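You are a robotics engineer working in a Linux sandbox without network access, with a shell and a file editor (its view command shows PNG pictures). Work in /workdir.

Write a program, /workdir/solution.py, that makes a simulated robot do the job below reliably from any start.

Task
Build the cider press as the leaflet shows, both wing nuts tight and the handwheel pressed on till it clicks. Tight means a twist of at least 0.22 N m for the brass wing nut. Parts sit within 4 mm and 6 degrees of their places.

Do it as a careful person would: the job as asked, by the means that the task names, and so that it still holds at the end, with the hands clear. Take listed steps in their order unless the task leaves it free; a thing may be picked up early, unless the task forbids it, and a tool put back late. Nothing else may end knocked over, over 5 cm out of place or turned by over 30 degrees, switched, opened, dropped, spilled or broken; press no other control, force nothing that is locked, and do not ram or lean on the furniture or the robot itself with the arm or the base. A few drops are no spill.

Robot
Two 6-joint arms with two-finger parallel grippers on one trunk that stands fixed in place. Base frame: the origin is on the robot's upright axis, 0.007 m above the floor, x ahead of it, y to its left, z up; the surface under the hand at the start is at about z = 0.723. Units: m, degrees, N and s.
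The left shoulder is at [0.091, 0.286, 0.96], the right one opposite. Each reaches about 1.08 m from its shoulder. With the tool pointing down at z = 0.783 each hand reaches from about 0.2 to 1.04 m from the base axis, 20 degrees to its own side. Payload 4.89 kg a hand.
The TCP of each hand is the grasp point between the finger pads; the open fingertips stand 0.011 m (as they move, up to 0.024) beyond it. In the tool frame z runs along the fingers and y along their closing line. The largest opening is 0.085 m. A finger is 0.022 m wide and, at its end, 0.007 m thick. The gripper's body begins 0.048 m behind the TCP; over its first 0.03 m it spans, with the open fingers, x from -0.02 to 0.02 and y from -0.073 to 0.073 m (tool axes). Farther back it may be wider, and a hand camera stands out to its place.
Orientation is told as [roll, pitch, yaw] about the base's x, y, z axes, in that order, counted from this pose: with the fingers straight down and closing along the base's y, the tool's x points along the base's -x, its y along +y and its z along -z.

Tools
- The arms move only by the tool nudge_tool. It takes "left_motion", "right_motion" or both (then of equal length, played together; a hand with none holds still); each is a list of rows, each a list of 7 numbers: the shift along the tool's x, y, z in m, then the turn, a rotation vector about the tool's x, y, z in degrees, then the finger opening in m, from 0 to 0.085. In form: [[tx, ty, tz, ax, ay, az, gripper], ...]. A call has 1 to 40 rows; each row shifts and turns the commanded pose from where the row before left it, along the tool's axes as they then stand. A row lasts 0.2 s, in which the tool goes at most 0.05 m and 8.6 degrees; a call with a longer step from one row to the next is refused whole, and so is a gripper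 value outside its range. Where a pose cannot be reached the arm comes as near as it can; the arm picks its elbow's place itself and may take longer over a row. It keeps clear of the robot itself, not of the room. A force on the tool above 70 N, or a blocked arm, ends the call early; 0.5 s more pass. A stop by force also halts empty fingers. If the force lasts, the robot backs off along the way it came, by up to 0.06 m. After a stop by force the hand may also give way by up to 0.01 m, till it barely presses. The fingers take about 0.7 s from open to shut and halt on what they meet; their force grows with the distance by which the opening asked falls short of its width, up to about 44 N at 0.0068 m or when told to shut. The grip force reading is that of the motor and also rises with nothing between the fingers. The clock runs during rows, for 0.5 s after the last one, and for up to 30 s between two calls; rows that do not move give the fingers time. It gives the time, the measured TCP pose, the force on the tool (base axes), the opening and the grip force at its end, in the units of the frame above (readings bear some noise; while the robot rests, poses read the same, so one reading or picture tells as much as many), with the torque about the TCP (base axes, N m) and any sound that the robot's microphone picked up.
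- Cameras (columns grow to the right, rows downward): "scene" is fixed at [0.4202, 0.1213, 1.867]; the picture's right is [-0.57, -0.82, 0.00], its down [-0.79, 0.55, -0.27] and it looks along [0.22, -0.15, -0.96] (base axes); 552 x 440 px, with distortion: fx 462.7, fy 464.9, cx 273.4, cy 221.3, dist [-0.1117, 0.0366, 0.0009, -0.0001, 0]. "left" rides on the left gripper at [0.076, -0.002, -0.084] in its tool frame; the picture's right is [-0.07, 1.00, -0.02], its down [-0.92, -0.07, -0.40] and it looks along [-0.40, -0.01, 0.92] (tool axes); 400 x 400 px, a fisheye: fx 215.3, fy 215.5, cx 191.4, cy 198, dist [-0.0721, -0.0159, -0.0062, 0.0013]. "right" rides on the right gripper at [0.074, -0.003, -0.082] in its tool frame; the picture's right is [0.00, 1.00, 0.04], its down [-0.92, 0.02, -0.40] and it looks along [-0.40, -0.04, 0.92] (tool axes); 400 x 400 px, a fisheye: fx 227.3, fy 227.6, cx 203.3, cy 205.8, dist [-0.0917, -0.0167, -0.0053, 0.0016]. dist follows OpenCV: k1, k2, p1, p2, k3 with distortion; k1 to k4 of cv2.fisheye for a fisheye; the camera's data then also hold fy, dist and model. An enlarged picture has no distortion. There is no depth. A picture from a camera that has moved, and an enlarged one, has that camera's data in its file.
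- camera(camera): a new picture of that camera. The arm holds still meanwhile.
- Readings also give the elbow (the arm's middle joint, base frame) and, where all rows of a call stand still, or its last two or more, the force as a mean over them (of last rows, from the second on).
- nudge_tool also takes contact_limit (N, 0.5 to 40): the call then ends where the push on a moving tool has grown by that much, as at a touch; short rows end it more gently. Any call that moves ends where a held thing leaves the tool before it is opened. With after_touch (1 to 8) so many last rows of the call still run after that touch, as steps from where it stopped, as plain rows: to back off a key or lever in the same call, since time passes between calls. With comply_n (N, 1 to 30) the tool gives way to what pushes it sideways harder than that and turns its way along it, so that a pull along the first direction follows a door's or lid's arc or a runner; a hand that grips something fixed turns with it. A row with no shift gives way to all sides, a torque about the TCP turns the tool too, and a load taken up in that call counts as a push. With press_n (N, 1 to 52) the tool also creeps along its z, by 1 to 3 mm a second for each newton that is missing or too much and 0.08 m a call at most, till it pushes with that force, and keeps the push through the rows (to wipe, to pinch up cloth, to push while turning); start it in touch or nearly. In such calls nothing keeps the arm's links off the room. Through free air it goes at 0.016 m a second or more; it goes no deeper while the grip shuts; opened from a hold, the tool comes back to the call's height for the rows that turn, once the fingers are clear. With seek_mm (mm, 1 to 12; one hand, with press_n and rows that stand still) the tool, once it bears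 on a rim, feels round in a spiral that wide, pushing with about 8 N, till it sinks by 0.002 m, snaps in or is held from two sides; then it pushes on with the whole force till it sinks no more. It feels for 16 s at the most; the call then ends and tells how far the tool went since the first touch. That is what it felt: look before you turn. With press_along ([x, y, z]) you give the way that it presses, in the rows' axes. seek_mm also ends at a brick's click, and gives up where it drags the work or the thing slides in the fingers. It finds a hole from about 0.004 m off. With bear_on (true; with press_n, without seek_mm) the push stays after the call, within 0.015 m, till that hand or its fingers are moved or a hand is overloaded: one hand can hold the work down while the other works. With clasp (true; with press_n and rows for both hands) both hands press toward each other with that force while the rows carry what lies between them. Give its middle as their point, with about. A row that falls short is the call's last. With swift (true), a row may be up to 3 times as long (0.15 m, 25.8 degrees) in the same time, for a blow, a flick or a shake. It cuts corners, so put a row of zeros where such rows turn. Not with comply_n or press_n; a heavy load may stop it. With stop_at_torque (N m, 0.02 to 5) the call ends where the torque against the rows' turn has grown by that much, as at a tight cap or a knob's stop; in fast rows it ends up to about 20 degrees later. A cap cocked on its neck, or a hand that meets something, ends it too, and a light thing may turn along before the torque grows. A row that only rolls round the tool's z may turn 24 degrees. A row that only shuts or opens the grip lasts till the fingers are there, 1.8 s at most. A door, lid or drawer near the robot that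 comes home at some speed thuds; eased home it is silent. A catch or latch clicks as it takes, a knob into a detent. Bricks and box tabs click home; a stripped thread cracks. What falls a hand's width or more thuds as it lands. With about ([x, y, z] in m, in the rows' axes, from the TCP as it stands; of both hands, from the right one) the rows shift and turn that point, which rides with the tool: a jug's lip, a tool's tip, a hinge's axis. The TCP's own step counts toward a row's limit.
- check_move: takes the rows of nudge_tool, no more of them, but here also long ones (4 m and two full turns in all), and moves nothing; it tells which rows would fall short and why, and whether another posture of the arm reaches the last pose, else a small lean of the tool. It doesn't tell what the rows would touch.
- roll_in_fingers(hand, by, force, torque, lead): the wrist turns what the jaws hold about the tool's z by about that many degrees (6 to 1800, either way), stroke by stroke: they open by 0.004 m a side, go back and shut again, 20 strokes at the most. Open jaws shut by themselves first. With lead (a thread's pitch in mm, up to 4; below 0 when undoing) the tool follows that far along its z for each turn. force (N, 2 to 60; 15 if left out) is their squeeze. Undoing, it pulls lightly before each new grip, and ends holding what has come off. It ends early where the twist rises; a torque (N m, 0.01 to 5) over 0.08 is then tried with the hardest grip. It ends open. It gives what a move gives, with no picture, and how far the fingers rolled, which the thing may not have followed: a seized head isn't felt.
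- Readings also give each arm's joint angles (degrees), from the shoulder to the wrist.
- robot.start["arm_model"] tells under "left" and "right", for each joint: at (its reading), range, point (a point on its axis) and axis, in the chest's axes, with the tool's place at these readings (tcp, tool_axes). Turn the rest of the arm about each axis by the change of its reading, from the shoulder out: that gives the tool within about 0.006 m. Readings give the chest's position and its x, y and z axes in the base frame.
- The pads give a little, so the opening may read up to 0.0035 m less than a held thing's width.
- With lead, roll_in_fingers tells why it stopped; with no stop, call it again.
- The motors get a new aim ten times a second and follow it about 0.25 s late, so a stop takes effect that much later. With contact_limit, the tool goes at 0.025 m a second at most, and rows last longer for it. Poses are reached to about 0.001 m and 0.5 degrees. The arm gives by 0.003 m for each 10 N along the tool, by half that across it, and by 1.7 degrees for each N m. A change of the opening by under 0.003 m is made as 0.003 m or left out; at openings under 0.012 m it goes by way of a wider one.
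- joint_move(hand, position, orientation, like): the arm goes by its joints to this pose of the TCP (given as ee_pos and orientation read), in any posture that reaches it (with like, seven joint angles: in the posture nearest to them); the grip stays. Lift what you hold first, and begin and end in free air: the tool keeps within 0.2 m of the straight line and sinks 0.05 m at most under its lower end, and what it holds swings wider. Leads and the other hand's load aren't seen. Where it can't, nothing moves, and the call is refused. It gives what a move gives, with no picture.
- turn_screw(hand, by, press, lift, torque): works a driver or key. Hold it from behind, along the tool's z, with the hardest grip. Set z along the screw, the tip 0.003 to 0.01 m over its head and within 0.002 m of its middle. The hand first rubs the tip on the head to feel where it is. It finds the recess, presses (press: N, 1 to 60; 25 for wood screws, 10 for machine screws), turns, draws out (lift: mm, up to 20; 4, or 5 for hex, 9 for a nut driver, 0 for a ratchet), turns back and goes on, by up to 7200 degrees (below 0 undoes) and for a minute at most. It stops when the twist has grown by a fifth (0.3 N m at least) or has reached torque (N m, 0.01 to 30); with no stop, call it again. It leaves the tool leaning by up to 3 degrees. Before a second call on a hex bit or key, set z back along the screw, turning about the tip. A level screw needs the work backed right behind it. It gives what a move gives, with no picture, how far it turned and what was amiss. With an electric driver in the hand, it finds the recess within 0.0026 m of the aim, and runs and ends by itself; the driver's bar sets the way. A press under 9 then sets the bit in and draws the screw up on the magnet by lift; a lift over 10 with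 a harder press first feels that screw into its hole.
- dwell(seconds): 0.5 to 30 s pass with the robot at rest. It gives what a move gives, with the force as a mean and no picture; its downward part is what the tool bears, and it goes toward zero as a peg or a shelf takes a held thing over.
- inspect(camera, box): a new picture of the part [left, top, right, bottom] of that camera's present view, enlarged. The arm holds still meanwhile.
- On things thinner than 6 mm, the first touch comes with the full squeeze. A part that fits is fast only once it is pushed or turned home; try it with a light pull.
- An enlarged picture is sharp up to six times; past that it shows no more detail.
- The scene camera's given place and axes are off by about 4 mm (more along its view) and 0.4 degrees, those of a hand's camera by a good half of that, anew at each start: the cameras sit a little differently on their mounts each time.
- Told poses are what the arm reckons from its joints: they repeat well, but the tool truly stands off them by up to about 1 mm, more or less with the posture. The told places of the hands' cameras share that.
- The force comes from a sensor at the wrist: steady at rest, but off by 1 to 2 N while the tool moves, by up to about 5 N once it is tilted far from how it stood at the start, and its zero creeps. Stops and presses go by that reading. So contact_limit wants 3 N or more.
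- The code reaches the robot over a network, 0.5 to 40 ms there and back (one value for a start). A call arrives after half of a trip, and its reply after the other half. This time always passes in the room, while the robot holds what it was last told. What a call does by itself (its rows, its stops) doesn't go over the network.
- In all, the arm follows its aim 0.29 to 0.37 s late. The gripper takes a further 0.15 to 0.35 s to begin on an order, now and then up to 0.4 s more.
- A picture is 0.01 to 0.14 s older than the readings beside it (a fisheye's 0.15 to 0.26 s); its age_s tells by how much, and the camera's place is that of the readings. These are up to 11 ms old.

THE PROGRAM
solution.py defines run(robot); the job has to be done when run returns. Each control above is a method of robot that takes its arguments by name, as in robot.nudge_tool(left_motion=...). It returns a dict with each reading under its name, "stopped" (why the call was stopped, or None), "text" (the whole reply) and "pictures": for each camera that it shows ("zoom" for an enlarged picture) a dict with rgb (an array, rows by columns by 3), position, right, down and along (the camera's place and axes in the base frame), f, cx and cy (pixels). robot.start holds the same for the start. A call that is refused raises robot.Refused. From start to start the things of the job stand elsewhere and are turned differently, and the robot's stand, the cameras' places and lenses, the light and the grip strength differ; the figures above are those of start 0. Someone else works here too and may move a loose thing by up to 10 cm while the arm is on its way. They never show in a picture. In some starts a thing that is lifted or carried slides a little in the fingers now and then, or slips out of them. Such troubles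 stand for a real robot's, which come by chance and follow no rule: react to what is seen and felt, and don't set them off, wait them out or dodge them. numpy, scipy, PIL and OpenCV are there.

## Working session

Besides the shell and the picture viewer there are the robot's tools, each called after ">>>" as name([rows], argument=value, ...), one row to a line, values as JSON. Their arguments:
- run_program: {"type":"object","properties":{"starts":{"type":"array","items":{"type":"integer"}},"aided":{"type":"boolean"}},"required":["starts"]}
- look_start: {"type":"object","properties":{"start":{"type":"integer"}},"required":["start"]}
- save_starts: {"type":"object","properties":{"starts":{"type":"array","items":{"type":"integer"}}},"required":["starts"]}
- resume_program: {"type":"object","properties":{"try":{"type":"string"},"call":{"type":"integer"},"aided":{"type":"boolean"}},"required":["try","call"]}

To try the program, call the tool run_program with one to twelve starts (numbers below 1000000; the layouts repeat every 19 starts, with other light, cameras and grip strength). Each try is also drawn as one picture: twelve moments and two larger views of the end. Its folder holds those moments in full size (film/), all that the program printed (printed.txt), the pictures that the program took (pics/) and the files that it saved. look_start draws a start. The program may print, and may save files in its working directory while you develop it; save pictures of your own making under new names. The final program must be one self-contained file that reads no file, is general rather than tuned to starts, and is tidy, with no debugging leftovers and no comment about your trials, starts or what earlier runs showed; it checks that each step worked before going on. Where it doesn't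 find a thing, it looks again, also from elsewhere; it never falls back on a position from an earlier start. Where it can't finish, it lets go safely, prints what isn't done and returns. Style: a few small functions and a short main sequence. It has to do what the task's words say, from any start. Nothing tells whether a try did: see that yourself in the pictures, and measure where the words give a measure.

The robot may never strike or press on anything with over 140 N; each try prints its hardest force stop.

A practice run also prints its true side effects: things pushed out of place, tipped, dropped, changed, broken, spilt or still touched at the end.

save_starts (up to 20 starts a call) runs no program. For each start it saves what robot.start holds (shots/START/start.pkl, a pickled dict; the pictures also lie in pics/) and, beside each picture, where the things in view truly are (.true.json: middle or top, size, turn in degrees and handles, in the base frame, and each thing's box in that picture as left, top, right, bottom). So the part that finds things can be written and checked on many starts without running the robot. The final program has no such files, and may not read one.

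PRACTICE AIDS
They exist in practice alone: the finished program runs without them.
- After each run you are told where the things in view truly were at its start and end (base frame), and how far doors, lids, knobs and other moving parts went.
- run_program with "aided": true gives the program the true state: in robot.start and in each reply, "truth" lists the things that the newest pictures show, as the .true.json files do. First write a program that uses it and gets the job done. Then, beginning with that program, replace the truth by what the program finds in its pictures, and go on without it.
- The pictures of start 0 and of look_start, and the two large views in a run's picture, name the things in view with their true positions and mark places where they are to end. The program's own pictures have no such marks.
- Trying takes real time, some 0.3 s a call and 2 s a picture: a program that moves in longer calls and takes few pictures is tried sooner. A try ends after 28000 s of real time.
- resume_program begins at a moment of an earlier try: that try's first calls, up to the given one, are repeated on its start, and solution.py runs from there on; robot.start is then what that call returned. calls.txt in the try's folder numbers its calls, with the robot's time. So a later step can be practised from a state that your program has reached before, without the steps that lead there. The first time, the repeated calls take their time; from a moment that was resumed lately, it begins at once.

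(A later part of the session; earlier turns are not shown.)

```bash
cd /workdir && cat src/10_geometry.py src/20_vision.py src/25_shapes.py
```

```text
"""Builds the cider press of the leaflet. Lengths are in mm, angles in degrees, poses are 4 x 4 matrices."""
from collections import namedtuple
from contextlib import contextmanager
from copy import copy
from functools import cache
from itertools import product

import cv2
import numpy as np
from numpy.linalg import inv, norm
from scipy.spatial import cKDTree
from scipy.spatial.transform import Rotation


class Trouble(Exception):
    """A step didn't go as it should."""


@contextmanager
def reported():
    """Prints a trouble and goes on after the block."""
    try:
        yield
    except Trouble as trouble:
        print("Trouble:", trouble)


def one_way_or_another(action, *ways):
    """Tries the action in these ways till one meets no trouble."""
    for way in ways[:-1]:
        with reported():
            return action(way)
    return action(ways[-1])


# ---------------------------------------------------------------- geometry

X, Y, Z = np.eye(3)


def unit(v):
    return v / (norm(v, axis=-1, keepdims=True) + 1e-12)


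def shift(v):
    pose = np.eye(4)
    pose[:3, 3] = v
    return pose


def turn(rotation_vector):
    pose = np.eye(4)
    pose[:3, :3] = cv2.Rodrigues(np.radians(np.asarray(rotation_vector, float)))[0]
    return pose


def twist(v):
    """The pose of a shift (first three numbers) and a rotation vector (last three)."""
    return shift(v[:3]) @ turn(v[3:6])


def untwist(pose):
    return np.r_[pose[:3, 3], Rotation.from_matrix(pose[:3, :3]).as_rotvec(degrees=True)]


def frame(origin, z, x):
    """The pose with this z axis whose x axis is as near to x as can be."""
    pose = shift(origin)
    y = unit(np.cross(z, x))
    pose[:3, :3] = np.c_[np.cross(y, unit(z)), y, unit(z)]
    return pose


def apply(pose, points):
    return np.asarray(points, float) @ pose[:3, :3].T + pose[:3, 3]


def polar(degrees):
    a = np.radians(degrees)
    return np.stack([np.cos(a), np.sin(a), 0 * a], -1)


def heading(v):
    return np.degrees(np.arctan2(v[..., 1], v[..., 0]))


def dot(a, b):
    return (a * b).sum(-1)


def angle(a, b):
    return np.degrees(np.arccos(np.clip(dot(unit(a), unit(b)), -1, 1)))


def spaced(a, b, gap):
    return np.linspace(a, b, int(np.ceil(norm(np.subtract(b, a)) / gap)) + 1)


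# ---------------------------------------------------------------- pictures
# An outline is an array with one row for each point on an edge: the point, the edge's direction, and
# 1 where the left side of the edge is known to be the brighter one (else 0).

def line(a, b, count, bright_left=0):
    a, b = np.asarray(a, float), np.asarray(b, float)
    along = (np.arange(count)[:, None] + 1) / (count + 1)
    return np.c_[a + along * (b - a), np.tile(unit(b - a), (count, 1)), np.full(count, bright_left)]


def circle(radius, z, count, bright_inside=0, start=0, span=360):
    a = start + (np.arange(count) + 0.5) * span / count
    way = -1 if bright_inside < 0 else 1
    return np.c_[radius * polar(a) + z * Z, way * polar(a + 90), np.full(count, abs(bright_inside))]


def moved(pose, outline):
    return np.c_[apply(pose, outline[:, :3]), outline[:, 3:6] @ pose[:3, :3].T, outline[:, 6]]


def scaled(scale, outline):
    return outline * [scale, scale, scale, 1, 1, 1, 1]


class View:
    """A picture with its camera; fix corrects the told pose of the camera."""

    def __init__(self, picture, fix=np.eye(4)):
        self.lens = picture
        self.pose = frame(1000 * np.array(picture["position"]), picture["along"], picture["right"]) @ fix
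        self.eye = self.pose[:3, 3]
        self.rgb = cv2.GaussianBlur(np.asarray(picture["rgb"], np.float32), (0, 0), 0.8)
        self.clear = np.pad(np.ones_like(self.rgb[2:, 2:, 0]), 1)

    def project(self, points):
        return project(self.lens, self.pose, points)

    def sample(self, image, pixels):
        return cv2.remap(image, pixels.astype(np.float32), None, cv2.INTER_LINEAR, borderMode=cv2.BORDER_REPLICATE)

    def colours(self, grid):
        return self.sample(self.rgb, self.project(grid))

    def without(self, things):
        """The view with these things blanked out."""
        view = copy(self)
        view.clear, cloud = self.clear.copy(), np.vstack([thing.cloud for thing in things])
        radius = int(3.5 * self.lens["f"] / norm(cloud - self.eye, axis=1).min())
        for pixel in self.project(cloud).clip(-999, 999).astype(int).tolist():
            cv2.circle(view.clear, pixel, radius, 0, -1)
        return view

    def share(self, points):
        """The share of these points that is in sight."""
        return self.sample(self.clear, self.project(points)[None]).mean()

    def match(self, outline, reach):
        """For each point, the best edge within reach (mm): its pixel, normal and contrast, and if it is in sight."""
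        pixels = self.project(outline[:, :3])
        along = unit(self.project(outline[:, :3] + 0.1 * outline[:, 3:6]) - pixels)
        left = along[:, ::-1] * [1, -1]
        reach = np.maximum(reach * self.lens["f"] / norm(outline[:, :3] - self.eye, axis=1), 1.5)[:, None]
        steps = np.arange(-np.ceil(reach.max()) - 1, np.ceil(reach.max()) + 1.1, 0.5)
        across = pixels[:, None] + steps[:, None] * left[:, None]
        profile = sum(self.sample(self.rgb, across + k * along[:, None]) for k in (-3, -1, 1, 3)) / 4
        slope, steps = profile[:, 2:] - profile[:, :-2], steps[2:-2]
        slope = norm(slope, axis=2) * np.where((outline[:, 6:] > 0) & (slope.sum(2) < 0), 0, 1)
        before, peak, after = slope[:, :-2], slope[:, 1:-1], slope[:, 2:]
        contrast = (peak - slope.min(1, keepdims=True)) * (peak >= before) * (peak >= after) * (abs(steps) <= reach)
        contrast = contrast / (norm(profile[:, 2:-2], axis=2) + 30)
        best = np.arange(len(pixels)), np.argmax(np.sqrt(contrast) * np.exp(-0.5 * (steps / reach) ** 2), 1)
        fine = 0.25 * (before - after)[best] / np.minimum((before - 2 * peak + after)[best], -1e-6)
        offset = steps[best[1]] + np.clip(fine, -0.25, 0.25)
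        in_sight = self.sample(self.clear, across).min(1) > 0.99
        return pixels + offset[:, None] * left, left, contrast[best] * in_sight, in_sight


def project(lens, pose, points):
    x, y, z = np.moveaxis((points - pose[:3, 3]) @ pose[:3, :3], -1, 0)
    if lens.get("model") == "fisheye":
        off_axis = np.arctan2(np.hypot(x, y), z)
        gain = off_axis * np.polyval([*lens["dist"][::-1], 1], off_axis ** 2) / (np.hypot(x, y) + 1e-9)
        x, y = x * gain, y * gain
    else:
        x, y = x / np.maximum(z, 1), y / np.maximum(z, 1)
        if lens.get("model") == "radial":
            k1, k2, p1, p2, k3 = lens["dist"]
            r2 = np.minimum(x * x + y * y, 1.5)
            gain = np.polyval([k3, k2, k1, 1], r2) + 2 * (p1 * y + p2 * x)
            x, y = x * gain + p2 * r2, y * gain + p1 * r2
    return np.stack([lens["f"] * x + lens["cx"], lens.get("fy", lens["f"]) * y + lens["cy"]], -1)


def fit(views, outline_of, spread, reaches, start=None, wander=0):
    """Finds the numbers x (near zero, within about spread) that lay outline_of(x, view) on the pictures' edges.

    Each view may be off to the side by about wander. Returns x and each view's support for the outline."""
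    spread = np.asarray(spread, float)
    free, drifts = np.flatnonzero(spread), np.zeros((len(views), 2))
    x = np.zeros(len(spread)) if start is None else np.array(start, float)
    laid = lambda x, view: moved(shift(wander * view.pose[:3, :2] @ drifts[views.index(view)]), outline_of(x, view))
    for reach in reaches:
        slopes, misses, trust = [], [], []
        for view, own in zip(views, np.eye(len(views))):
            outline = laid(x, view)
            found, normal, contrast, _ = view.match(outline, reach)
            in_mm = normal * norm(outline[:, :3] - view.eye, axis=1)[:, None] / view.lens["f"]
            here = view.project(outline[:, :3])
            nearby = view.project(np.array([laid(x + 0.001 * step, view)[:, :3] for step in np.diag(spread)[free]]))
            slopes.append(np.c_[dot(nearby - here, in_mm).T / 0.001, np.kron(own, wander * normal)])
            misses.append(dot(found - here, in_mm))
            trust.append(np.clip(contrast / 0.03, 0, 1) ** 2)
        slopes, misses, trust = np.vstack(slopes), np.concatenate(misses), np.concatenate(trust)
        so_far = np.r_[x[free] / spread[free], drifts.ravel()]
        step = 0 * so_far
        for tolerance in reach * np.array([1, 0.5, 0.3, 0.2, 0.2]):
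            weighted = slopes.T * trust / (1 + ((misses - slopes @ step) / tolerance) ** 2) ** 2 / (0.3 + tolerance) ** 2
            step = np.linalg.solve(weighted @ slopes + np.eye(len(step)), weighted @ misses - so_far)
        x[free] += step[:len(free)] * spread[free]
        drifts += step[len(free):].reshape(-1, 2)
    return x, [support(view, laid(x, view)) for view in views]


def align(view, outline, spread, reaches):
    """The shift that lays the outline on this view's edges, and the view's support for it."""
    x, shares = fit([view], lambda x, _: moved(shift(x), outline), [spread] * 3, reaches)
    return x, shares[0]


def support(view, outline, tolerance=0.5):
    """The share of the outline in sight that lies on an edge, with edges of all directions counting alike."""
    found, normal, contrast, in_sight = view.match(outline, 2 * tolerance)
    pixel = norm(outline[:, :3] - view.eye, axis=1) / view.lens["f"]
    near = norm(found - view.project(outline[:, :3]), axis=1) * pixel < np.maximum(tolerance, 0.8 * pixel)
    hit, seen = (normal.T * weight @ normal for weight in (near * np.clip(contrast / 0.008 - 0.8, 0, 1), in_sight))
    return np.sqrt(abs(np.linalg.det(hit) / np.linalg.det(seen + np.eye(2))))


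def ground(centre, half, step):
    """A level grid of points; rows run along x and columns along y."""
    u, v = np.meshgrid(*[np.arange(-h, h + 0.1, step) for h in np.broadcast_to(half, 2)], indexing="ij")
    return centre + np.stack([u, v, 0 * u], -1)


def edge_field(views, grid, crisp=False):
    """The pictures' edges on a level grid, as cosine and sine of twice their direction; crisp leaves shadows out."""
    total, count, faint = 0, 0, 0.025 if crisp else 0.008
    for view in views:
        pixels = view.project(grid)
        rgb = cv2.GaussianBlur(view.sample(view.rgb, pixels), (0, 0), 0.8)
        detail = rgb - crisp * cv2.GaussianBlur(rgb, (0, 0), 2)
        du, dv = np.gradient(detail, axis=(0, 1)) / (norm(rgb, axis=2, keepdims=True) + 30)
        field = np.stack([dot(dv, dv) - dot(du, du), -2 * dot(du, dv)])
        in_sight = cv2.erode(view.sample(view.clear, pixels), np.ones((7, 7))) > 0.99
        total, count = total + field / (norm(field, axis=0) + faint ** 2) * in_sight, count + in_sight
    return (total / np.maximum(count, 2)).astype(np.float32)


def scan(field, grid, outline, yaws, count=1, apart=10):
    """The best poses on the grid for this outline, taken as flat: (score, pose)."""
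    step, scores = norm(grid[1, 0] - grid[0, 0]), []
    for yaw in yaws:
        turned = moved(turn(yaw * Z), outline)
        cells = np.rint(turned[:, :2] / step).astype(int)
        half = abs(cells).max()
        stencil = np.zeros((2, 2 * half + 1, 2 * half + 1), np.float32)
        for layer, value in zip(stencil, (turned[:, 3] ** 2 - turned[:, 4] ** 2, 2 * turned[:, 3] * turned[:, 4])):
            np.add.at(layer, tuple((cells + half).T), value / (turned[:, 3:5] ** 2).sum())
        scores.append(sum(cv2.filter2D(f, -1, s, borderType=cv2.BORDER_CONSTANT) for f, s in zip(field, stencil)))
    scores = np.array(scores)
    return [(score, shift(grid[i, j]) @ turn(yaws[scores[:, i, j].argmax()] * Z))
            for score, (i, j) in peaks(scores.max(0), count, apart / step)]


def peaks(scores, count, apart):
    scores = scores.copy()
    for _ in range(count):
        cell = np.unravel_index(scores.argmax(), scores.shape)
        yield scores[cell], cell
        cv2.circle(scores, (int(cell[1]), int(cell[0])), int(apart), -9, -1)


def green(rgb):
    return (rgb[..., 1] - np.maximum(rgb[..., 0], rgb[..., 2]) > 0.12 * (rgb[..., 1] + 10)).astype(np.float32)


def tawny(rgb):
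    return rgb[..., 0] - rgb[..., 2] > 0.3 * (rgb[..., 0] + 10)


# ---------------------------------------------------------------- shapes

class Tube:
    """An upright cylinder, hollow if inner is more than 0."""

    def __init__(self, inner, outer, low, high, y=0):
        self.inner, self.outer, self.low, self.high, self.axis = inner, outer, low, high, y * Y
        self.edges = np.vstack([circle(r, z, int(12 + 0.7 * r)) for r in (inner, outer) if r for z in (low, high)])
        rings = product(spaced(inner, outer, 10), spaced(low, high, 8))
        self.cloud = self.axis + np.vstack([circle(r, z, int(r) + 2)[:, :3] for r, z in rings])

    def gap(self, points):
        radius, z = np.hypot(points[..., 0], points[..., 1] - self.axis[1]), points[..., 2]
        return np.max([(self.inner or -self.outer) - radius, radius - self.outer, self.low - z, z - self.high], 0)

    def outline(self, eye):
        eye, edges = eye - self.axis, [self.edges]
        if self.high - self.low >= 8 and norm(eye[:2]) > self.outer + 0.2 * abs(eye[2] - self.high):
            half = np.degrees(np.arccos(self.outer / norm(eye[:2])))
            flanks = self.outer * polar(heading(eye) + np.array([half, -half]))
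            edges += [line(p + self.low * Z, p + self.high * Z, 6) for p in flanks]
        return moved(shift(self.axis), np.vstack(edges))


class Slab:
    """A convex polygon in x and z (corners anticlockwise) that reaches from one y to another."""

    def __init__(self, corners, ys):
        corners = np.insert(np.array(corners, float), 1, 0, axis=1)
        following = np.roll(corners, -1, axis=0)
        outward = unit(np.cross(Y, following - corners))
        self.normals, self.levels = np.vstack([outward, Y, -Y]), np.r_[(corners * outward).sum(1), max(ys), -min(ys)]
        ends = [(a + y * Y, b + y * Y) for a, b in zip(corners, following) for y in ys]
        ends += [(a + ys[0] * Y, a + ys[1] * Y) for a in corners]
        self.edges = np.vstack([line(a, b, int(1.7 * norm(b - a) ** 0.5)) for a, b in ends])
        self.cloud = np.vstack([spaced(a, b, 4) for a, b in ends])

    def gap(self, points):
        return (self.normals @ points.T - self.levels[:, None]).max(0)

    def outline(self, eye):
        return self.edges


def box(xs, ys, zs):
    return Slab([(xs[0], zs[0]), (xs[1], zs[0]), (xs[1], zs[1]), (xs[0], zs[1])], ys)


class Bar:
    """An upright box with rounded edges."""

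    def __init__(self, size, radius):
        self.centre, self.core, self.radius = size[2] / 2 * Z, np.divide(size, 2) - radius, radius
        self.edges = box(*np.outer(self.core, (-1, 1))).edges
        self.cloud = box(*np.outer(self.core + 0.85 * radius, (-1, 1))).cloud + self.centre

    def gap(self, points):
        out = abs(points - self.centre) - self.core
        return norm(np.maximum(out, 0), axis=-1) + np.minimum(out.max(-1), 0) - 0.99 * self.radius

    def outline(self, eye):
        points, along = self.edges[:, :3], self.edges[:, 3:6]
        outward = unit(np.sign(points) * (abs(along) < 0.5))
        aside = unit(np.cross(along, eye - self.centre - points))
        aside *= np.sign(dot(aside, outward))[:, None]
        grazed = (aside * outward >= 0).all(1, keepdims=True)
        return np.c_[self.centre + points + self.radius * np.where(grazed, aside, outward), self.edges[:, 3:]]


class Shape:
    """Solids with their edges, further marks on them, and bulk (solids whose edges aren't known well)."""
    name = None

    def __init__(self, scale, solids, marks=(), bulk=()):
        self.scale, self.solids, self.marks, self.body = scale, solids, list(marks), solids + list(bulk)
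        self.points = scale * np.vstack([solid.cloud for solid in self.body])
        self.centre, self.half = (self.points.min(0) + self.points.max(0)) / 2, np.ptp(self.points, axis=0) / 2
        self.pose, self.support = np.eye(4), 0

    def at(self, pose):
        placed = copy(self)
        placed.pose, placed.support = pose, 0
        return placed

    @property
    def cloud(self):
        return apply(self.pose, self.points)

    @property
    def middle(self):
        return apply(self.pose, self.centre)

    def gap(self, points, far=30):
        """About how far each point is outside the shape (below 0: inside), up to far."""
        gaps, local = np.full(points.shape[:-1], float(far)), apply(inv(self.pose), points)
        near = (abs(local - self.centre) < self.half + far).all(-1)
        if near.any():
            local = local[near] / self.scale
            gaps[near] = np.minimum(self.scale * np.min([solid.gap(local) for solid in self.body], 0), far)
        return gaps

    def outline(self, view, others=()):
        """The edges that neither the shape itself nor the others hide from this view."""
        eye = apply(inv(self.pose), view.eye) / self.scale
        edges = moved(self.pose, scaled(self.scale, np.vstack([s.outline(eye) for s in self.solids] + self.marks)))
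        rays = edges[:, None, :3] + np.r_[0.5:8:1, 9:200:2.5][:, None] * unit(view.eye - edges[:, None, :3])
        seen = self.gap(rays, 0).min(1) >= 0
        for other in others:
            seen[seen] = other.gap(rays[seen, 3:], 1).min(1) > 0.5
        return edges[seen]

    def refined(self, views, spread, reaches, others=(), pivot=None):
        """The shape, fitted to the views by shifts and turns in the pivot's axes."""
        pivot = shift(self.middle) if pivot is None else pivot
        found, x = self, np.zeros(6)
        for stage in (reaches, (1.5, 1)):
            outlines = {view: moved(inv(pivot @ twist(x)), found.outline(view, others)) for view in views}
            views = [view for view in views if len(outlines[view])]
            if not views:
                return self.at(self.pose)
            x, shares = fit(views, lambda x, view: moved(pivot @ twist(x), outlines[view]), spread, stage, x, 0.3)
            found = self.at(pivot @ twist(x) @ inv(pivot) @ self.pose)
        found.support = np.average(shares, weights=[len(outlines[v]) * v.share(found.cloud) + 1 for v in views])
        return found


@cache
def hand(opening):
    """The gripper with its camera and the wrist, in the tool's frame."""
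    tip, pad = tip_depth(opening), opening / 2
    finger = [(11, (pad, pad + 7), (tip - 38, tip)), (11, (pad + 5, pad + 13.5), (tip - 45, tip - 6)),
              (15, (pad + 5, pad + 33), (tip - 62, tip - 42))]
    return Shape(1, [box((-x, x), side * np.array(ys), zs) for x, ys, zs in finger for side in (1, -1)] + [
        box((-20, 20), (-70, 70), (-90, -47)), box((-57, -30), (-17, 17), (-127, -77)), Tube(0, 43, -140, -88)])


CAMERA = Shape(1, [box((36, 99), (-18, 18), (-128, -78))])
```

```bash
cd /workdir && cat src/30_arm.py src/40_press.py src/50_parts.py
```

```text
# ---------------------------------------------------------------- arms

DOWN = turn(180 * Y)
OPEN = 85
STRETCH = 811


def tip_depth(opening):
    """How far the fingertips stand beyond the TCP."""
    return np.sqrt(57.15 ** 2 - (opening / 2 - 5.7) ** 2) - 33


class Arm:
    def __init__(self, robot, name):
        self.robot, self.name = robot, name
        self.side = 1 if name == "left" else -1
        self.shoulder = np.array([60, 420 * self.side, 960])
        self.read(robot.start)
        self.aim, self.opening, self.held = self.at, min(self.width, OPEN), None
        self.home = shift([350, 320 * self.side, 1130]) @ DOWN
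        self.lens, self.posture = robot.start["pictures"][name], robot.start[name + "_joint angles"]
        self.mount, self.fix = inv(self.at) @ View(self.lens).pose, np.eye(4)

    def read(self, reply):
        self.reply = reply
        self.at = shift(1000 * np.array(reply[self.name + "_ee_pos"]))
        self.at[:3, :3] = Rotation.from_euler("xyz", reply[self.name + "_orientation"], degrees=True).as_matrix()
        self.at = self.at @ DOWN
        self.force = np.array(reply[self.name + "_wrist_force"])
        self.torque = np.array(reply[self.name + "_wrist_torque"])
        self.width = 1000 * reply[self.name + "_width"]

    @property
    def hand(self):
        return hand(round(self.width)).at(self.at)

    def load(self, pose):
        """The held part, were the hand at this pose."""
        if not self.held:
            raise Trouble(f"a part has slipped out of the {self.name} hand")
        return self.held.at(pose @ self.held.pose)

    def wrist(self, point, z):
        """The last wrist joint, the direction in which the wrist reaches it, and the normal of the arm's plane."""
        joint = point - 242 * z
        out = joint - self.shoulder
        askew = np.degrees(np.arcsin(np.minimum(134 / norm(out[..., :2], axis=-1), 1)))
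        plane = polar(heading(out) + self.side * askew + 90)
        return joint, unit(np.cross(z, plane)), plane

    def stretch(self, pose):
        """The distance from the shoulder to the end of the forearm."""
        joint, outward, plane = self.wrist(pose[..., :3, 3], pose[..., :3, 2])
        return norm(np.cross(joint - 100 * outward - self.shoulder, plane), axis=-1)

    def bones(self, pose):
        """Points along the middle of the wrist and of the forearm's end."""
        joint, outward, plane = self.wrist(pose[:3, 3], pose[:3, 2])
        bend = joint - 100 * outward
        forearm = bend - plane * dot(bend - self.shoulder, plane)
        chain = [apply(pose, -150 * Z), joint, bend, forearm, forearm + 0.25 * (self.shoulder + 200 * Z - forearm)]
        return np.vstack([spaced(a, b, 30) for a, b in zip(chain, chain[1:])])

    def posed(self, point, z, spin):
        return frame(point, z, -self.wrist(point, z)[1]) @ turn(spin * Z)

    def spin(self, pose):
        """The angle of the last joint."""
        outward = self.wrist(pose[..., :3, 3], pose[..., :3, 2])[1]
        return np.degrees(np.arctan2(dot(outward, pose[..., :3, 1]), -dot(outward, pose[..., :3, 0])))

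    def ascent(self, pose, rise):
        """Poses from this one upward, drawn toward the shoulder where they would be out of reach."""
        inward = np.arange(0, 300, 3)[:, None] * unit((self.shoulder - pose[:3, 3]) * [1, 1, 0])
        shifts = spaced(0 * Z, rise * Z, 25)[:, None] + inward
        poses = np.tile(pose, shifts.shape[:2] + (1, 1))
        poses[..., :3, 3] += shifts
        return [row[within.argmax()] for row, within in zip(poses, self.stretch(poses) < STRETCH)]

    def path(self, start, goal, pace):
        """Poses, a row apart, on a straight way that keeps the last joint within its range."""
        ends = np.array([np.r_[pose[:3, 3], pose[:3, 2], self.spin(pose)] for pose in (start, goal)])
        for count in range(int(norm(ends[1, :3] - ends[0, :3]) / pace) + 1, 1000):
            steps = np.linspace(*ends, count + 1)
            poses = [self.posed(s[:3], unit(s[3:6]), s[6]) for s in steps]
            if all(np.trace(a[:3, :3].T @ b[:3, :3]) > 1 + 2 * polar(8.3)[0] for a, b in zip(poses, poses[1:])):
                return poses[1:]

    def order(self, control, **arguments):
        try:
            self.read(control(**arguments))
        except self.robot.Refused as refusal:
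            raise Trouble(f"a move of the {self.name} hand was refused: {refusal}")

    def swing_home(self):
        position = (self.home[:3, 3] / 1000).tolist()
        self.order(self.robot.joint_move, hand=self.name, position=position, orientation=[0, 0, 0], like=self.posture)
        self.aim = self.at

    def play(self, poses, **options):
        """Plays one row for each pose; returns why it was stopped, or None."""
        for first in range(0, len(poses), 40):
            batch = poses[first:first + 40]
            steps = [untwist(inv(a) @ b) for a, b in zip([self.aim] + batch, batch)]
            rows = [np.r_[step[:3] / 1000, step[3:], self.opening / 1000].tolist() for step in steps]
            self.order(self.robot.nudge_tool, **{self.name + "_motion": rows}, **options)
            self.aim = self.commanded(batch[-1])
            if "left the tool" in (self.reply["stopped"] or "") or self.width < 1:
                self.held = None
            if self.reply["stopped"]:
                return self.reply["stopped"]

    def commanded(self, asked):
        """The pose from which the robot will count the next row."""
        if "row's line" in (self.reply["stopped"] or ""):
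            way = unit(asked[:3, 3] - self.aim[:3, 3])
            return shift(way * (way @ (self.at - asked)[:3, 3])) @ asked
        miss = untwist(inv(asked) @ self.at)
        if self.reply["stopped"] or norm(miss[:3]) > 1.2 or norm(miss[3:]) > 0.5:
            return self.at
        return asked @ twist(0.3 * miss)

    def move(self, *goals, pace=45, rest=1, **options):
        poses = [self.aim]
        for goal in goals:
            poses += self.path(poses[-1], goal, pace)
        return self.play(poses[1:] + poses[-1:] * rest, **options)

    def go(self, *goals, **options):
        """Moves, and makes sure that the hand has arrived."""
        for way in (goals, goals[-1:]):
            if stopped := self.move(*way, **options):
                raise Trouble(f"the {self.name} hand was {stopped}")
            if norm(untwist(inv(goals[-1]) @ self.at)) < 3:
                return
        raise Trouble(f"the {self.name} hand didn't arrive")

    def roll(self, by, step, **options):
        return self.play([self.aim @ turn(a * Z) for a in spaced(0, by, step)[1:]], **options)

    def grip(self, opening):
        self.opening = float(np.clip(opening, 0, OPEN))
        self.play([self.aim] * 2)

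    def look(self, points, margin=5):
        """An enlarged view of these points from where the hand is."""
        return zoom(self.robot, self.name, self.lens, self.at @ self.mount @ self.fix, self.fix, points, margin)

    def viewpoint(self, target, distance, slant=0, aside=0, spin=0):
        """A pose from which the camera sees the target clear of the fingers; slanted more where reach is short."""
        for slant in range(slant, 70, 2):
            pose = turn(heading(target - self.shoulder) * Z) @ turn([aside, -slant, 0]) @ turn(spin * Z)
            eye = target + distance * pose[:3, 2]
            pose = shift(eye) @ pose @ turn(10 * Y) @ DOWN @ shift(-self.mount[:3, 3])
            if self.stretch(pose) < STRETCH - 10:
                break
        return pose


def zoom(robot, camera, lens, pose, fix, points, margin):
    pixels = project(lens, pose, points)
    pad = margin * lens["f"] / norm(points - pose[:3, 3], axis=1).max()
    size = np.array(np.shape(lens["rgb"])[1::-1])
    low = np.clip(pixels.min(0) - pad, 0.12 * size, 0.88 * size - 30)
    high = np.clip(pixels.max(0) + pad, low + 30, 0.88 * size)
    return View(robot.inspect(camera=camera, box=np.r_[low, high].tolist())["pictures"]["zoom"], fix)


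# ---------------------------------------------------------------- the press's base
# Sizes are those of a press with 100 mm staves; the press at hand is larger or smaller by its scale.
# The base's frame lies on the board under the ring's middle, with y toward the left post.

TRAY_FLOOR, RIM_TOP, RING_TOP, POST_OUT, POST_SHOULDER, POST_TIP = 18, 28.6, 37, 109.5, 157, 183
TABLE_TOP = box((-165, 600), (-800, 800), (-60, -12))


def ring_outline():
    """The top edges of the twelve pockets and of the tray round them."""
    inner, near, far, outer, half = 46.3, 50.1, 60.4, 63.8, 10.8
    edges = [((outer, -17), (outer, 17), 4), ((inner, 12), (inner, -12), 4), ((near, -half), (near, half), 4),
             ((far, half), (far, -half), 4), ((near, half), (far, half), 2), ((far, -half), (near, -half), 2)]
    pocket = np.vstack([line([*a, 0], [*b, 0], count, 1) for a, b, count in edges])
    rim = [circle(78.7, RIM_TOP - RING_TOP, 48, -1), circle(83.5, RIM_TOP - RING_TOP, 48)]
    return np.vstack([moved(turn(a * Z), pocket) for a in range(15, 360, 30)] + rim)


def pad_outline():
    """The edges of the open fingers' pads, in the tool's frame."""
    one = np.vstack([line([11, 43.87, 7], [11, 43.87, -24], 10, 1), line([11, 48.94, -24], [11, 48.94, 2], 10, 1),
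                     line([-8, 42.5, 11], [8, 42.5, 11], 10, 1), line([-11, 42.5, -22], [-11, 42.5, 7], 10, 1)])
    return np.vstack([one, one * [1, -1, 1, -1, 1, -1, 1]])


RING, PADS = ring_outline(), pad_outline()


def green_disc(view, grid):
    """Where the round green tray is on the grid."""
    step = norm(grid[1, 0] - grid[0, 0])
    radius = norm(ground(np.zeros(3), 96, step), axis=2)
    inside, around = radius < 80, (radius > 85) & (radius < 96)
    stencil = inside / inside.sum() - 0.4 * around / around.sum()
    score, cell = next(peaks(cv2.filter2D(green(view.colours(grid)), -1, stencil), 1, 1))
    if score < 0.5:
        raise Trouble("the press's base is not in sight")
    return grid[cell]


def survey_ring(arm, near, distance):
    """Corrects the hand camera's mount; returns the pose of the ring's top and the press's scale."""
    views = []
    for slant, aside, spin in ((35, 0, 0), (10, 25, 80), (10, -25, -80), (0, 0, 0)):
        arm.move(arm.viewpoint(near, distance + slant + abs(aside), slant, aside, spin), rest=2)
        if not views:
            arm.fix = arm.fix @ mount_by_pads(arm.look(apply(arm.at, PADS[:, :3])), arm.at)
        views.insert(0, arm.look(near + 85 * polar(np.arange(0, 360, 30))))
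    fix, ring, scale = calibrate(views, arm.look(apply(arm.at, PADS[:, :3])), arm.at, *rough_ring(views, near))
    arm.fix = arm.fix @ fix
    return ring, scale


def mount_by_pads(view, tool):
    outline_of = lambda x, v: moved(shift(-view.pose[:3, :3] @ x) @ tool, PADS)
    fits = [fit([view], outline_of, [3, 3, 3], (3, 2, 1.5, 1), start) for start in product((-4, 0, 4), repeat=3)]
    return shift(max(fits, key=lambda found: found[1])[0])


def rough_ring(views, near):
    """The ring as the first view shows it, at the depth and scale on which the other views agree."""
    grid = ground(green_disc(views[0], ground(near, 120, 1.5)), 100, 1)
    _, ring = scan(edge_field(views[:1], grid), grid, RING, range(-15, 15, 2))[0]
    x, _ = fit(views[:1], lambda x, v: moved(ring @ twist(x), RING), [30, 30, 30, 0, 0, 30], (4, 3, 2, 1))
    ring = ring @ twist(x)
    ray = ring[:3, 3] - views[0].eye

    def agreement(scale):
        outline = moved(shift(ray * (scale - 1)) @ ring, scaled(scale, RING))
        return sum(align(view, outline, 1, (2.5, 1))[1] for view in views[1:])

    scale = max(np.arange(0.9, 1.1, 0.008), key=agreement)
    return shift(ray * (scale - 1)) @ ring, scale


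def calibrate(views, pads, tool, ring, scale):
    """Fits the error of the camera's mount, the ring's pose and the scale to the views of the ring and of the pads."""
    def outline_of(x, view):
        undo = view.pose @ inv(twist(x[:6])) @ inv(view.pose)
        if view is pads:
            return moved(undo @ tool @ twist(x[13:19]), PADS)
        wander = x[19:].reshape(-1, 3)[views.index(view)]
        return moved(undo @ shift(wander) @ ring @ twist(x[6:12]), scaled(scale + x[12], RING))

    spread = np.r_[[1] * 3, [0.25] * 3, 10, 10, 10, 0, 0, 5, 0.03, [0.1] * 3, [0.05] * 3, [0.25] * 12]
    x, shares = fit(views + [pads], outline_of, spread, (3, 2, 1.5, 1, 0.7))
    if min(shares) < 0.55:
        raise Trouble("the press's base can't be made out")
    return twist(x[:6]), ring @ twist(x[6:12]), scale + x[12]


def make_base(scale):
    posts = [Tube(0, radius, low, high, y) for y in (-POST_OUT, POST_OUT)
             for radius, low, high in ((7, 15, POST_SHOULDER), (4, POST_SHOULDER, POST_TIP))]
    feet = [box((-22.4, 22.4), ys, (0.5, 15)) for ys in ((78, 128), (-128, -78))]
    tray = [Tube(0, 83.4, 6.5, TRAY_FLOOR), Tube(78.8, 83.4, TRAY_FLOOR, RIM_TOP - 0.1),
            Tube(47, 65, TRAY_FLOOR, RING_TOP - 0.1), box((-112, -80), (-13, 13), (8, 25))]
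    return Shape(scale, posts + feet, [moved(shift(RING_TOP * Z), RING)], tray)


def make_table(scale):
    """The board with its rails and the table under it, in the base's frame."""
    rails = [box((x - 2.7, x + 2.7), ys, (0, 10)) for x in (-74, -57, -16.5, 0.5) for ys in ((178, 330), (-330, -178))]
    return Shape(scale, rails + [box((-112, 200), (-419, 419), (-50, 0))], bulk=[TABLE_TOP])


def make_surroundings():
    """The table, the side walls, and the room behind the board that the leaflet and the can take up."""
    walls = [box((-600, 600), ys, (-60, 900)) for ys in ((765, 1200), (-1200, -765))]
    return Shape(1, walls + [Slab([(265, 60), (600, 60), (600, 300), (310, 300)], (-800, 300)),
                             box((240, 600), (-800, -420), (-60, 330)), TABLE_TOP])


# ---------------------------------------------------------------- the loose parts

Grip = namedtuple("Grip", "pose width opening cost firm")
Rest = namedtuple("Rest", "pose level")
UPRIGHT, ON_SIDE, ON_EDGE, UPSIDE_DOWN = np.eye(4), turn(90 * X), turn(90 * Y), turn(180 * X)
ROUND, HALVES = [turn(a * Z) for a in range(0, 360, 15)], [UPRIGHT, turn(180 * Z)]
ANY_LEAN = range(-180, 180, 10)
PAD_CORNERS = [(depth, aside) for depth in (2.5, 4, 6) for aside in (0, -4.5, 4.5, -7, 7, -8.5, 8.5)]


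class Part(Shape):
    """A kind of part: the turns that leave it alike, how deep it goes into its seat, how it lies and is gripped."""

    def __init__(self, name, turns, entry, *shape):
        super().__init__(*shape)
        self.name, self.turns, self.entry = name, np.array(turns), entry * self.scale
        self.rests, self.grips, self.landings = [], [], [UPRIGHT]

    def lies(self, orientation, level):
        """It may lie like this, with its plainest edges at this level."""
        self.rests.append(Rest(self.floored(orientation), level * self.scale))
        return self

    def rights_itself(self, tilt):
        """Let go at this tilt, it falls upright."""
        self.landings.append(self.floored(turn(tilt * X)))
        return self

    def fitted(self, views, others):
        """The part as the views show it near this pose; oak and brass have to show their colour, too."""
        part = self.refined(views, [3, 3, 5, 10, 10, 10], spaced(max(np.median(self.half) / 7, 5), 1.5, 1), others)
        if views and self.name in ("oak stave", "wing nut"):
            inside = (3 * part.cloud[None] + part.middle) / 4
            part.support -= np.mean([~tawny(view.colours(inside)) for view in views]) / 2
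        return part

    def sought(self, views, others):
        """The best fit from this pose and from poses that are shifted or tilted a little."""
        top, compass = shift(max(self.cloud, key=lambda point: point[2])), 7 * polar(np.arange(0, 360, 60))
        nudges = [shift(way) for way in (0 * Z, 10 * Z, -10 * Z, *compass)] + [top @ turn(a) @ inv(top) for a in compass]
        return plainest(self.at(nudge @ self.pose).fitted(views, others) for nudge in nudges)

    def floored(self, orientation):
        low = apply(orientation, self.points)[:, 2].min()
        return shift(-apply(orientation, self.centre) * [1, 1, 0] - low * Z) @ orientation

    def gripped(self, point, closing, width, places, leans, cost=0, firm=True):
        """It may be gripped at this point, at these places on the pads (from the tip, from the middle line)."""
        width, across = round(width * self.scale), np.cross(closing, Z - 1e-3 * X)
        contact = frame(self.scale * np.array(point), np.cross(across, closing), across)
        for (depth, aside), lean in product(places, leans):
            pose = contact @ turn(lean * Y) @ shift([aside, 0, tip_depth(width) - depth]) @ DOWN
            doubt = cost + 12 / depth + 12 / (11 - abs(aside))
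            if hand(width + 3).at(pose).gap(self.points).min() > 0:
                self.grips += [Grip(pose @ flip, width, min(width + spare, OPEN), doubt + 25 / spare, firm)
                               for flip, spare in product(HALVES, (12, 7))]
        return self


def make_hoop(scale):
    part = Part("black foot hoop", ROUND, 19, scale, [Tube(68, 70.4, 0, 32.4)]).lies(UPRIGHT, 32)
    part.gripped((0, 69.2, 29), Y, 3, [(7.5, 0), (5.5, 0), (3.5, 0)], range(-20, 21, 10))
    return part.gripped((0, 69.2, 22), Y, 3, [(10, 0)], range(-50, 51, 10), firm=False)


def make_plate(scale):
    grooves = [circle(r, 6, int(r)) for r in (15.55, 17.55, 25, 27.05, 34.55, 36.5)]
    part = Part("drain plate", ROUND, 19, scale, [Tube(0, 44.7, 0, 6), Tube(0, 7.5, 6, 25.3)], grooves)
    part.lies(UPRIGHT, 6).gripped((0, 0, 19), Y, 15, [(10, 0), (7, 0), (4, 0)], range(-50, 51, 10))
    return part.lies(turn(155 * X), 18).rights_itself(45).gripped((39, 0, 3), Z, 6, [(5, 0), (9, 0)], ANY_LEAN, 5, False)


def make_stave(scale):
    turns = HALVES + [shift(100 * scale * Z) @ UPSIDE_DOWN @ half for half in HALVES]
    part = Part("oak stave", turns, 19, scale, [Bar((21, 9.6, 100), 1.5)])
    part.lies(UPRIGHT, 100).lies(ON_SIDE, 9).lies(ON_EDGE, 21)
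    for closing, width, cost in ((Y, 9.6, 0), (X, 21, 2)):
        part.gripped((0, 0, 88), closing, width, [(21, 0), (8, 0)], range(-40, 41, 5), cost)
        part.gripped((0, 0, 97), closing, width, [(2.5, 0)], [0], cost)
        for height in (85, 65):
            part.gripped((0, 0, height), closing, width, PAD_CORNERS, (-90, -60, -45, 45, 60, 90), cost + 100 / height)
    return part


def make_top_hoop(scale):
    part = Part("steel top hoop", ROUND, 13.4, scale, [Tube(62.8, 65.6, 0, 16.1), Tube(49.3, 65.6, 13.4, 16.1)])
    part.lies(UPRIGHT, 16).gripped((0, 57, 14.7), Y, 16.8, [(10.7, 0), (7, 0)], range(-50, 51, 10))
    return part.lies(UPSIDE_DOWN, 8).rights_itself(70).gripped((0, 64.2, 3), Y, 4, PAD_CORNERS, ANY_LEAN, 5, False)


def make_beam(scale):
    solids = [box((-123.5, 123.5), (-13.3, 13.3), (31.2, 45.7)), Tube(0, 44, 0, 8), Tube(0, 7.5, 70, 77),
              Tube(0, 4.3, 77, 88)]
    holes = [moved(shift(x * X), circle(4.5, 45.7, 14)) for x in (-POST_OUT, POST_OUT)]
    part = Part("screw beam", HALVES, 26, scale, solids, holes, [Tube(0, 13, 45.7, 55), Tube(0, 5.5, 8, 70)])
    part.lies(UPRIGHT, 46).gripped((0, 0, 40), Y, 26.6, [(10, 0)], range(-40, 41, 10))
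    for a in range(0, 180, 15):
        part.gripped((0, 0, 73.5), polar(a), 15, [(7, 0)], range(-60, 61, 5), 10)
    return part.lies(turn(116 * X), 25).rights_itself(35).gripped((0, 38, 4), Z, 8, [(10, 0)], ANY_LEAN, 10, False)


def make_nut(scale):
    wing = [(8.5, 3), (15, 5.6), (20, 15.3), (18, 21), (11.5, 20.3), (6.3, 11)]
    solids = [Tube(4, 9, 0, 11), Slab(wing, (-2, 2)), Slab([(-x, z) for x, z in wing[::-1]], (-2, 2))]
    part = Part("wing nut", HALVES, 4.5, scale, solids).lies(UPRIGHT, 15).lies(ON_SIDE, 11).lies(turn(125 * X), 10)
    part.gripped((0, 0, 16), Y, 4, [(4, 0)], [0])
    part.gripped((0, 0, 15.3), X, 40, PAD_CORNERS, range(0, 151, 10), 5, False)
    for side in (1, -1):
        part.gripped((14.6 * side, 0, 15.7), (0.882, 0, -0.471 * side), 10.1, PAD_CORNERS, range(0, 151, 10), 0, False)
    for a in range(0, 180, 20):
        part.gripped((0, 0, 2), polar(a), 18, list(product((2, 5), (0, -9, 9))), range(0, 181, 15), 10, False)
    return part.rights_itself(20).gripped((0, 6.5, 5.5), Z, 11, PAD_CORNERS, ANY_LEAN, 3, False)


def make_wheel(scale):
    solids = [Tube(22, 27.5, 14, 25), Tube(0, 6.8, 20, 24), Tube(4.3, 11, 0, 13)]
    part = Part("handwheel", ROUND, 11, scale, solids, [circle(22, 20, 27)], [Tube(0, 25, 13, 20)]).lies(UPRIGHT, 24)
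    part.gripped((0, 0, 19.5), Y, 55, [(10, 0), (5, 0)], range(-60, 61, 10))
    return part.lies(UPSIDE_DOWN, 11).rights_itself(70).gripped((0, 0, 17), Y, 55, PAD_CORNERS, ANY_LEAN, 5, False)
```

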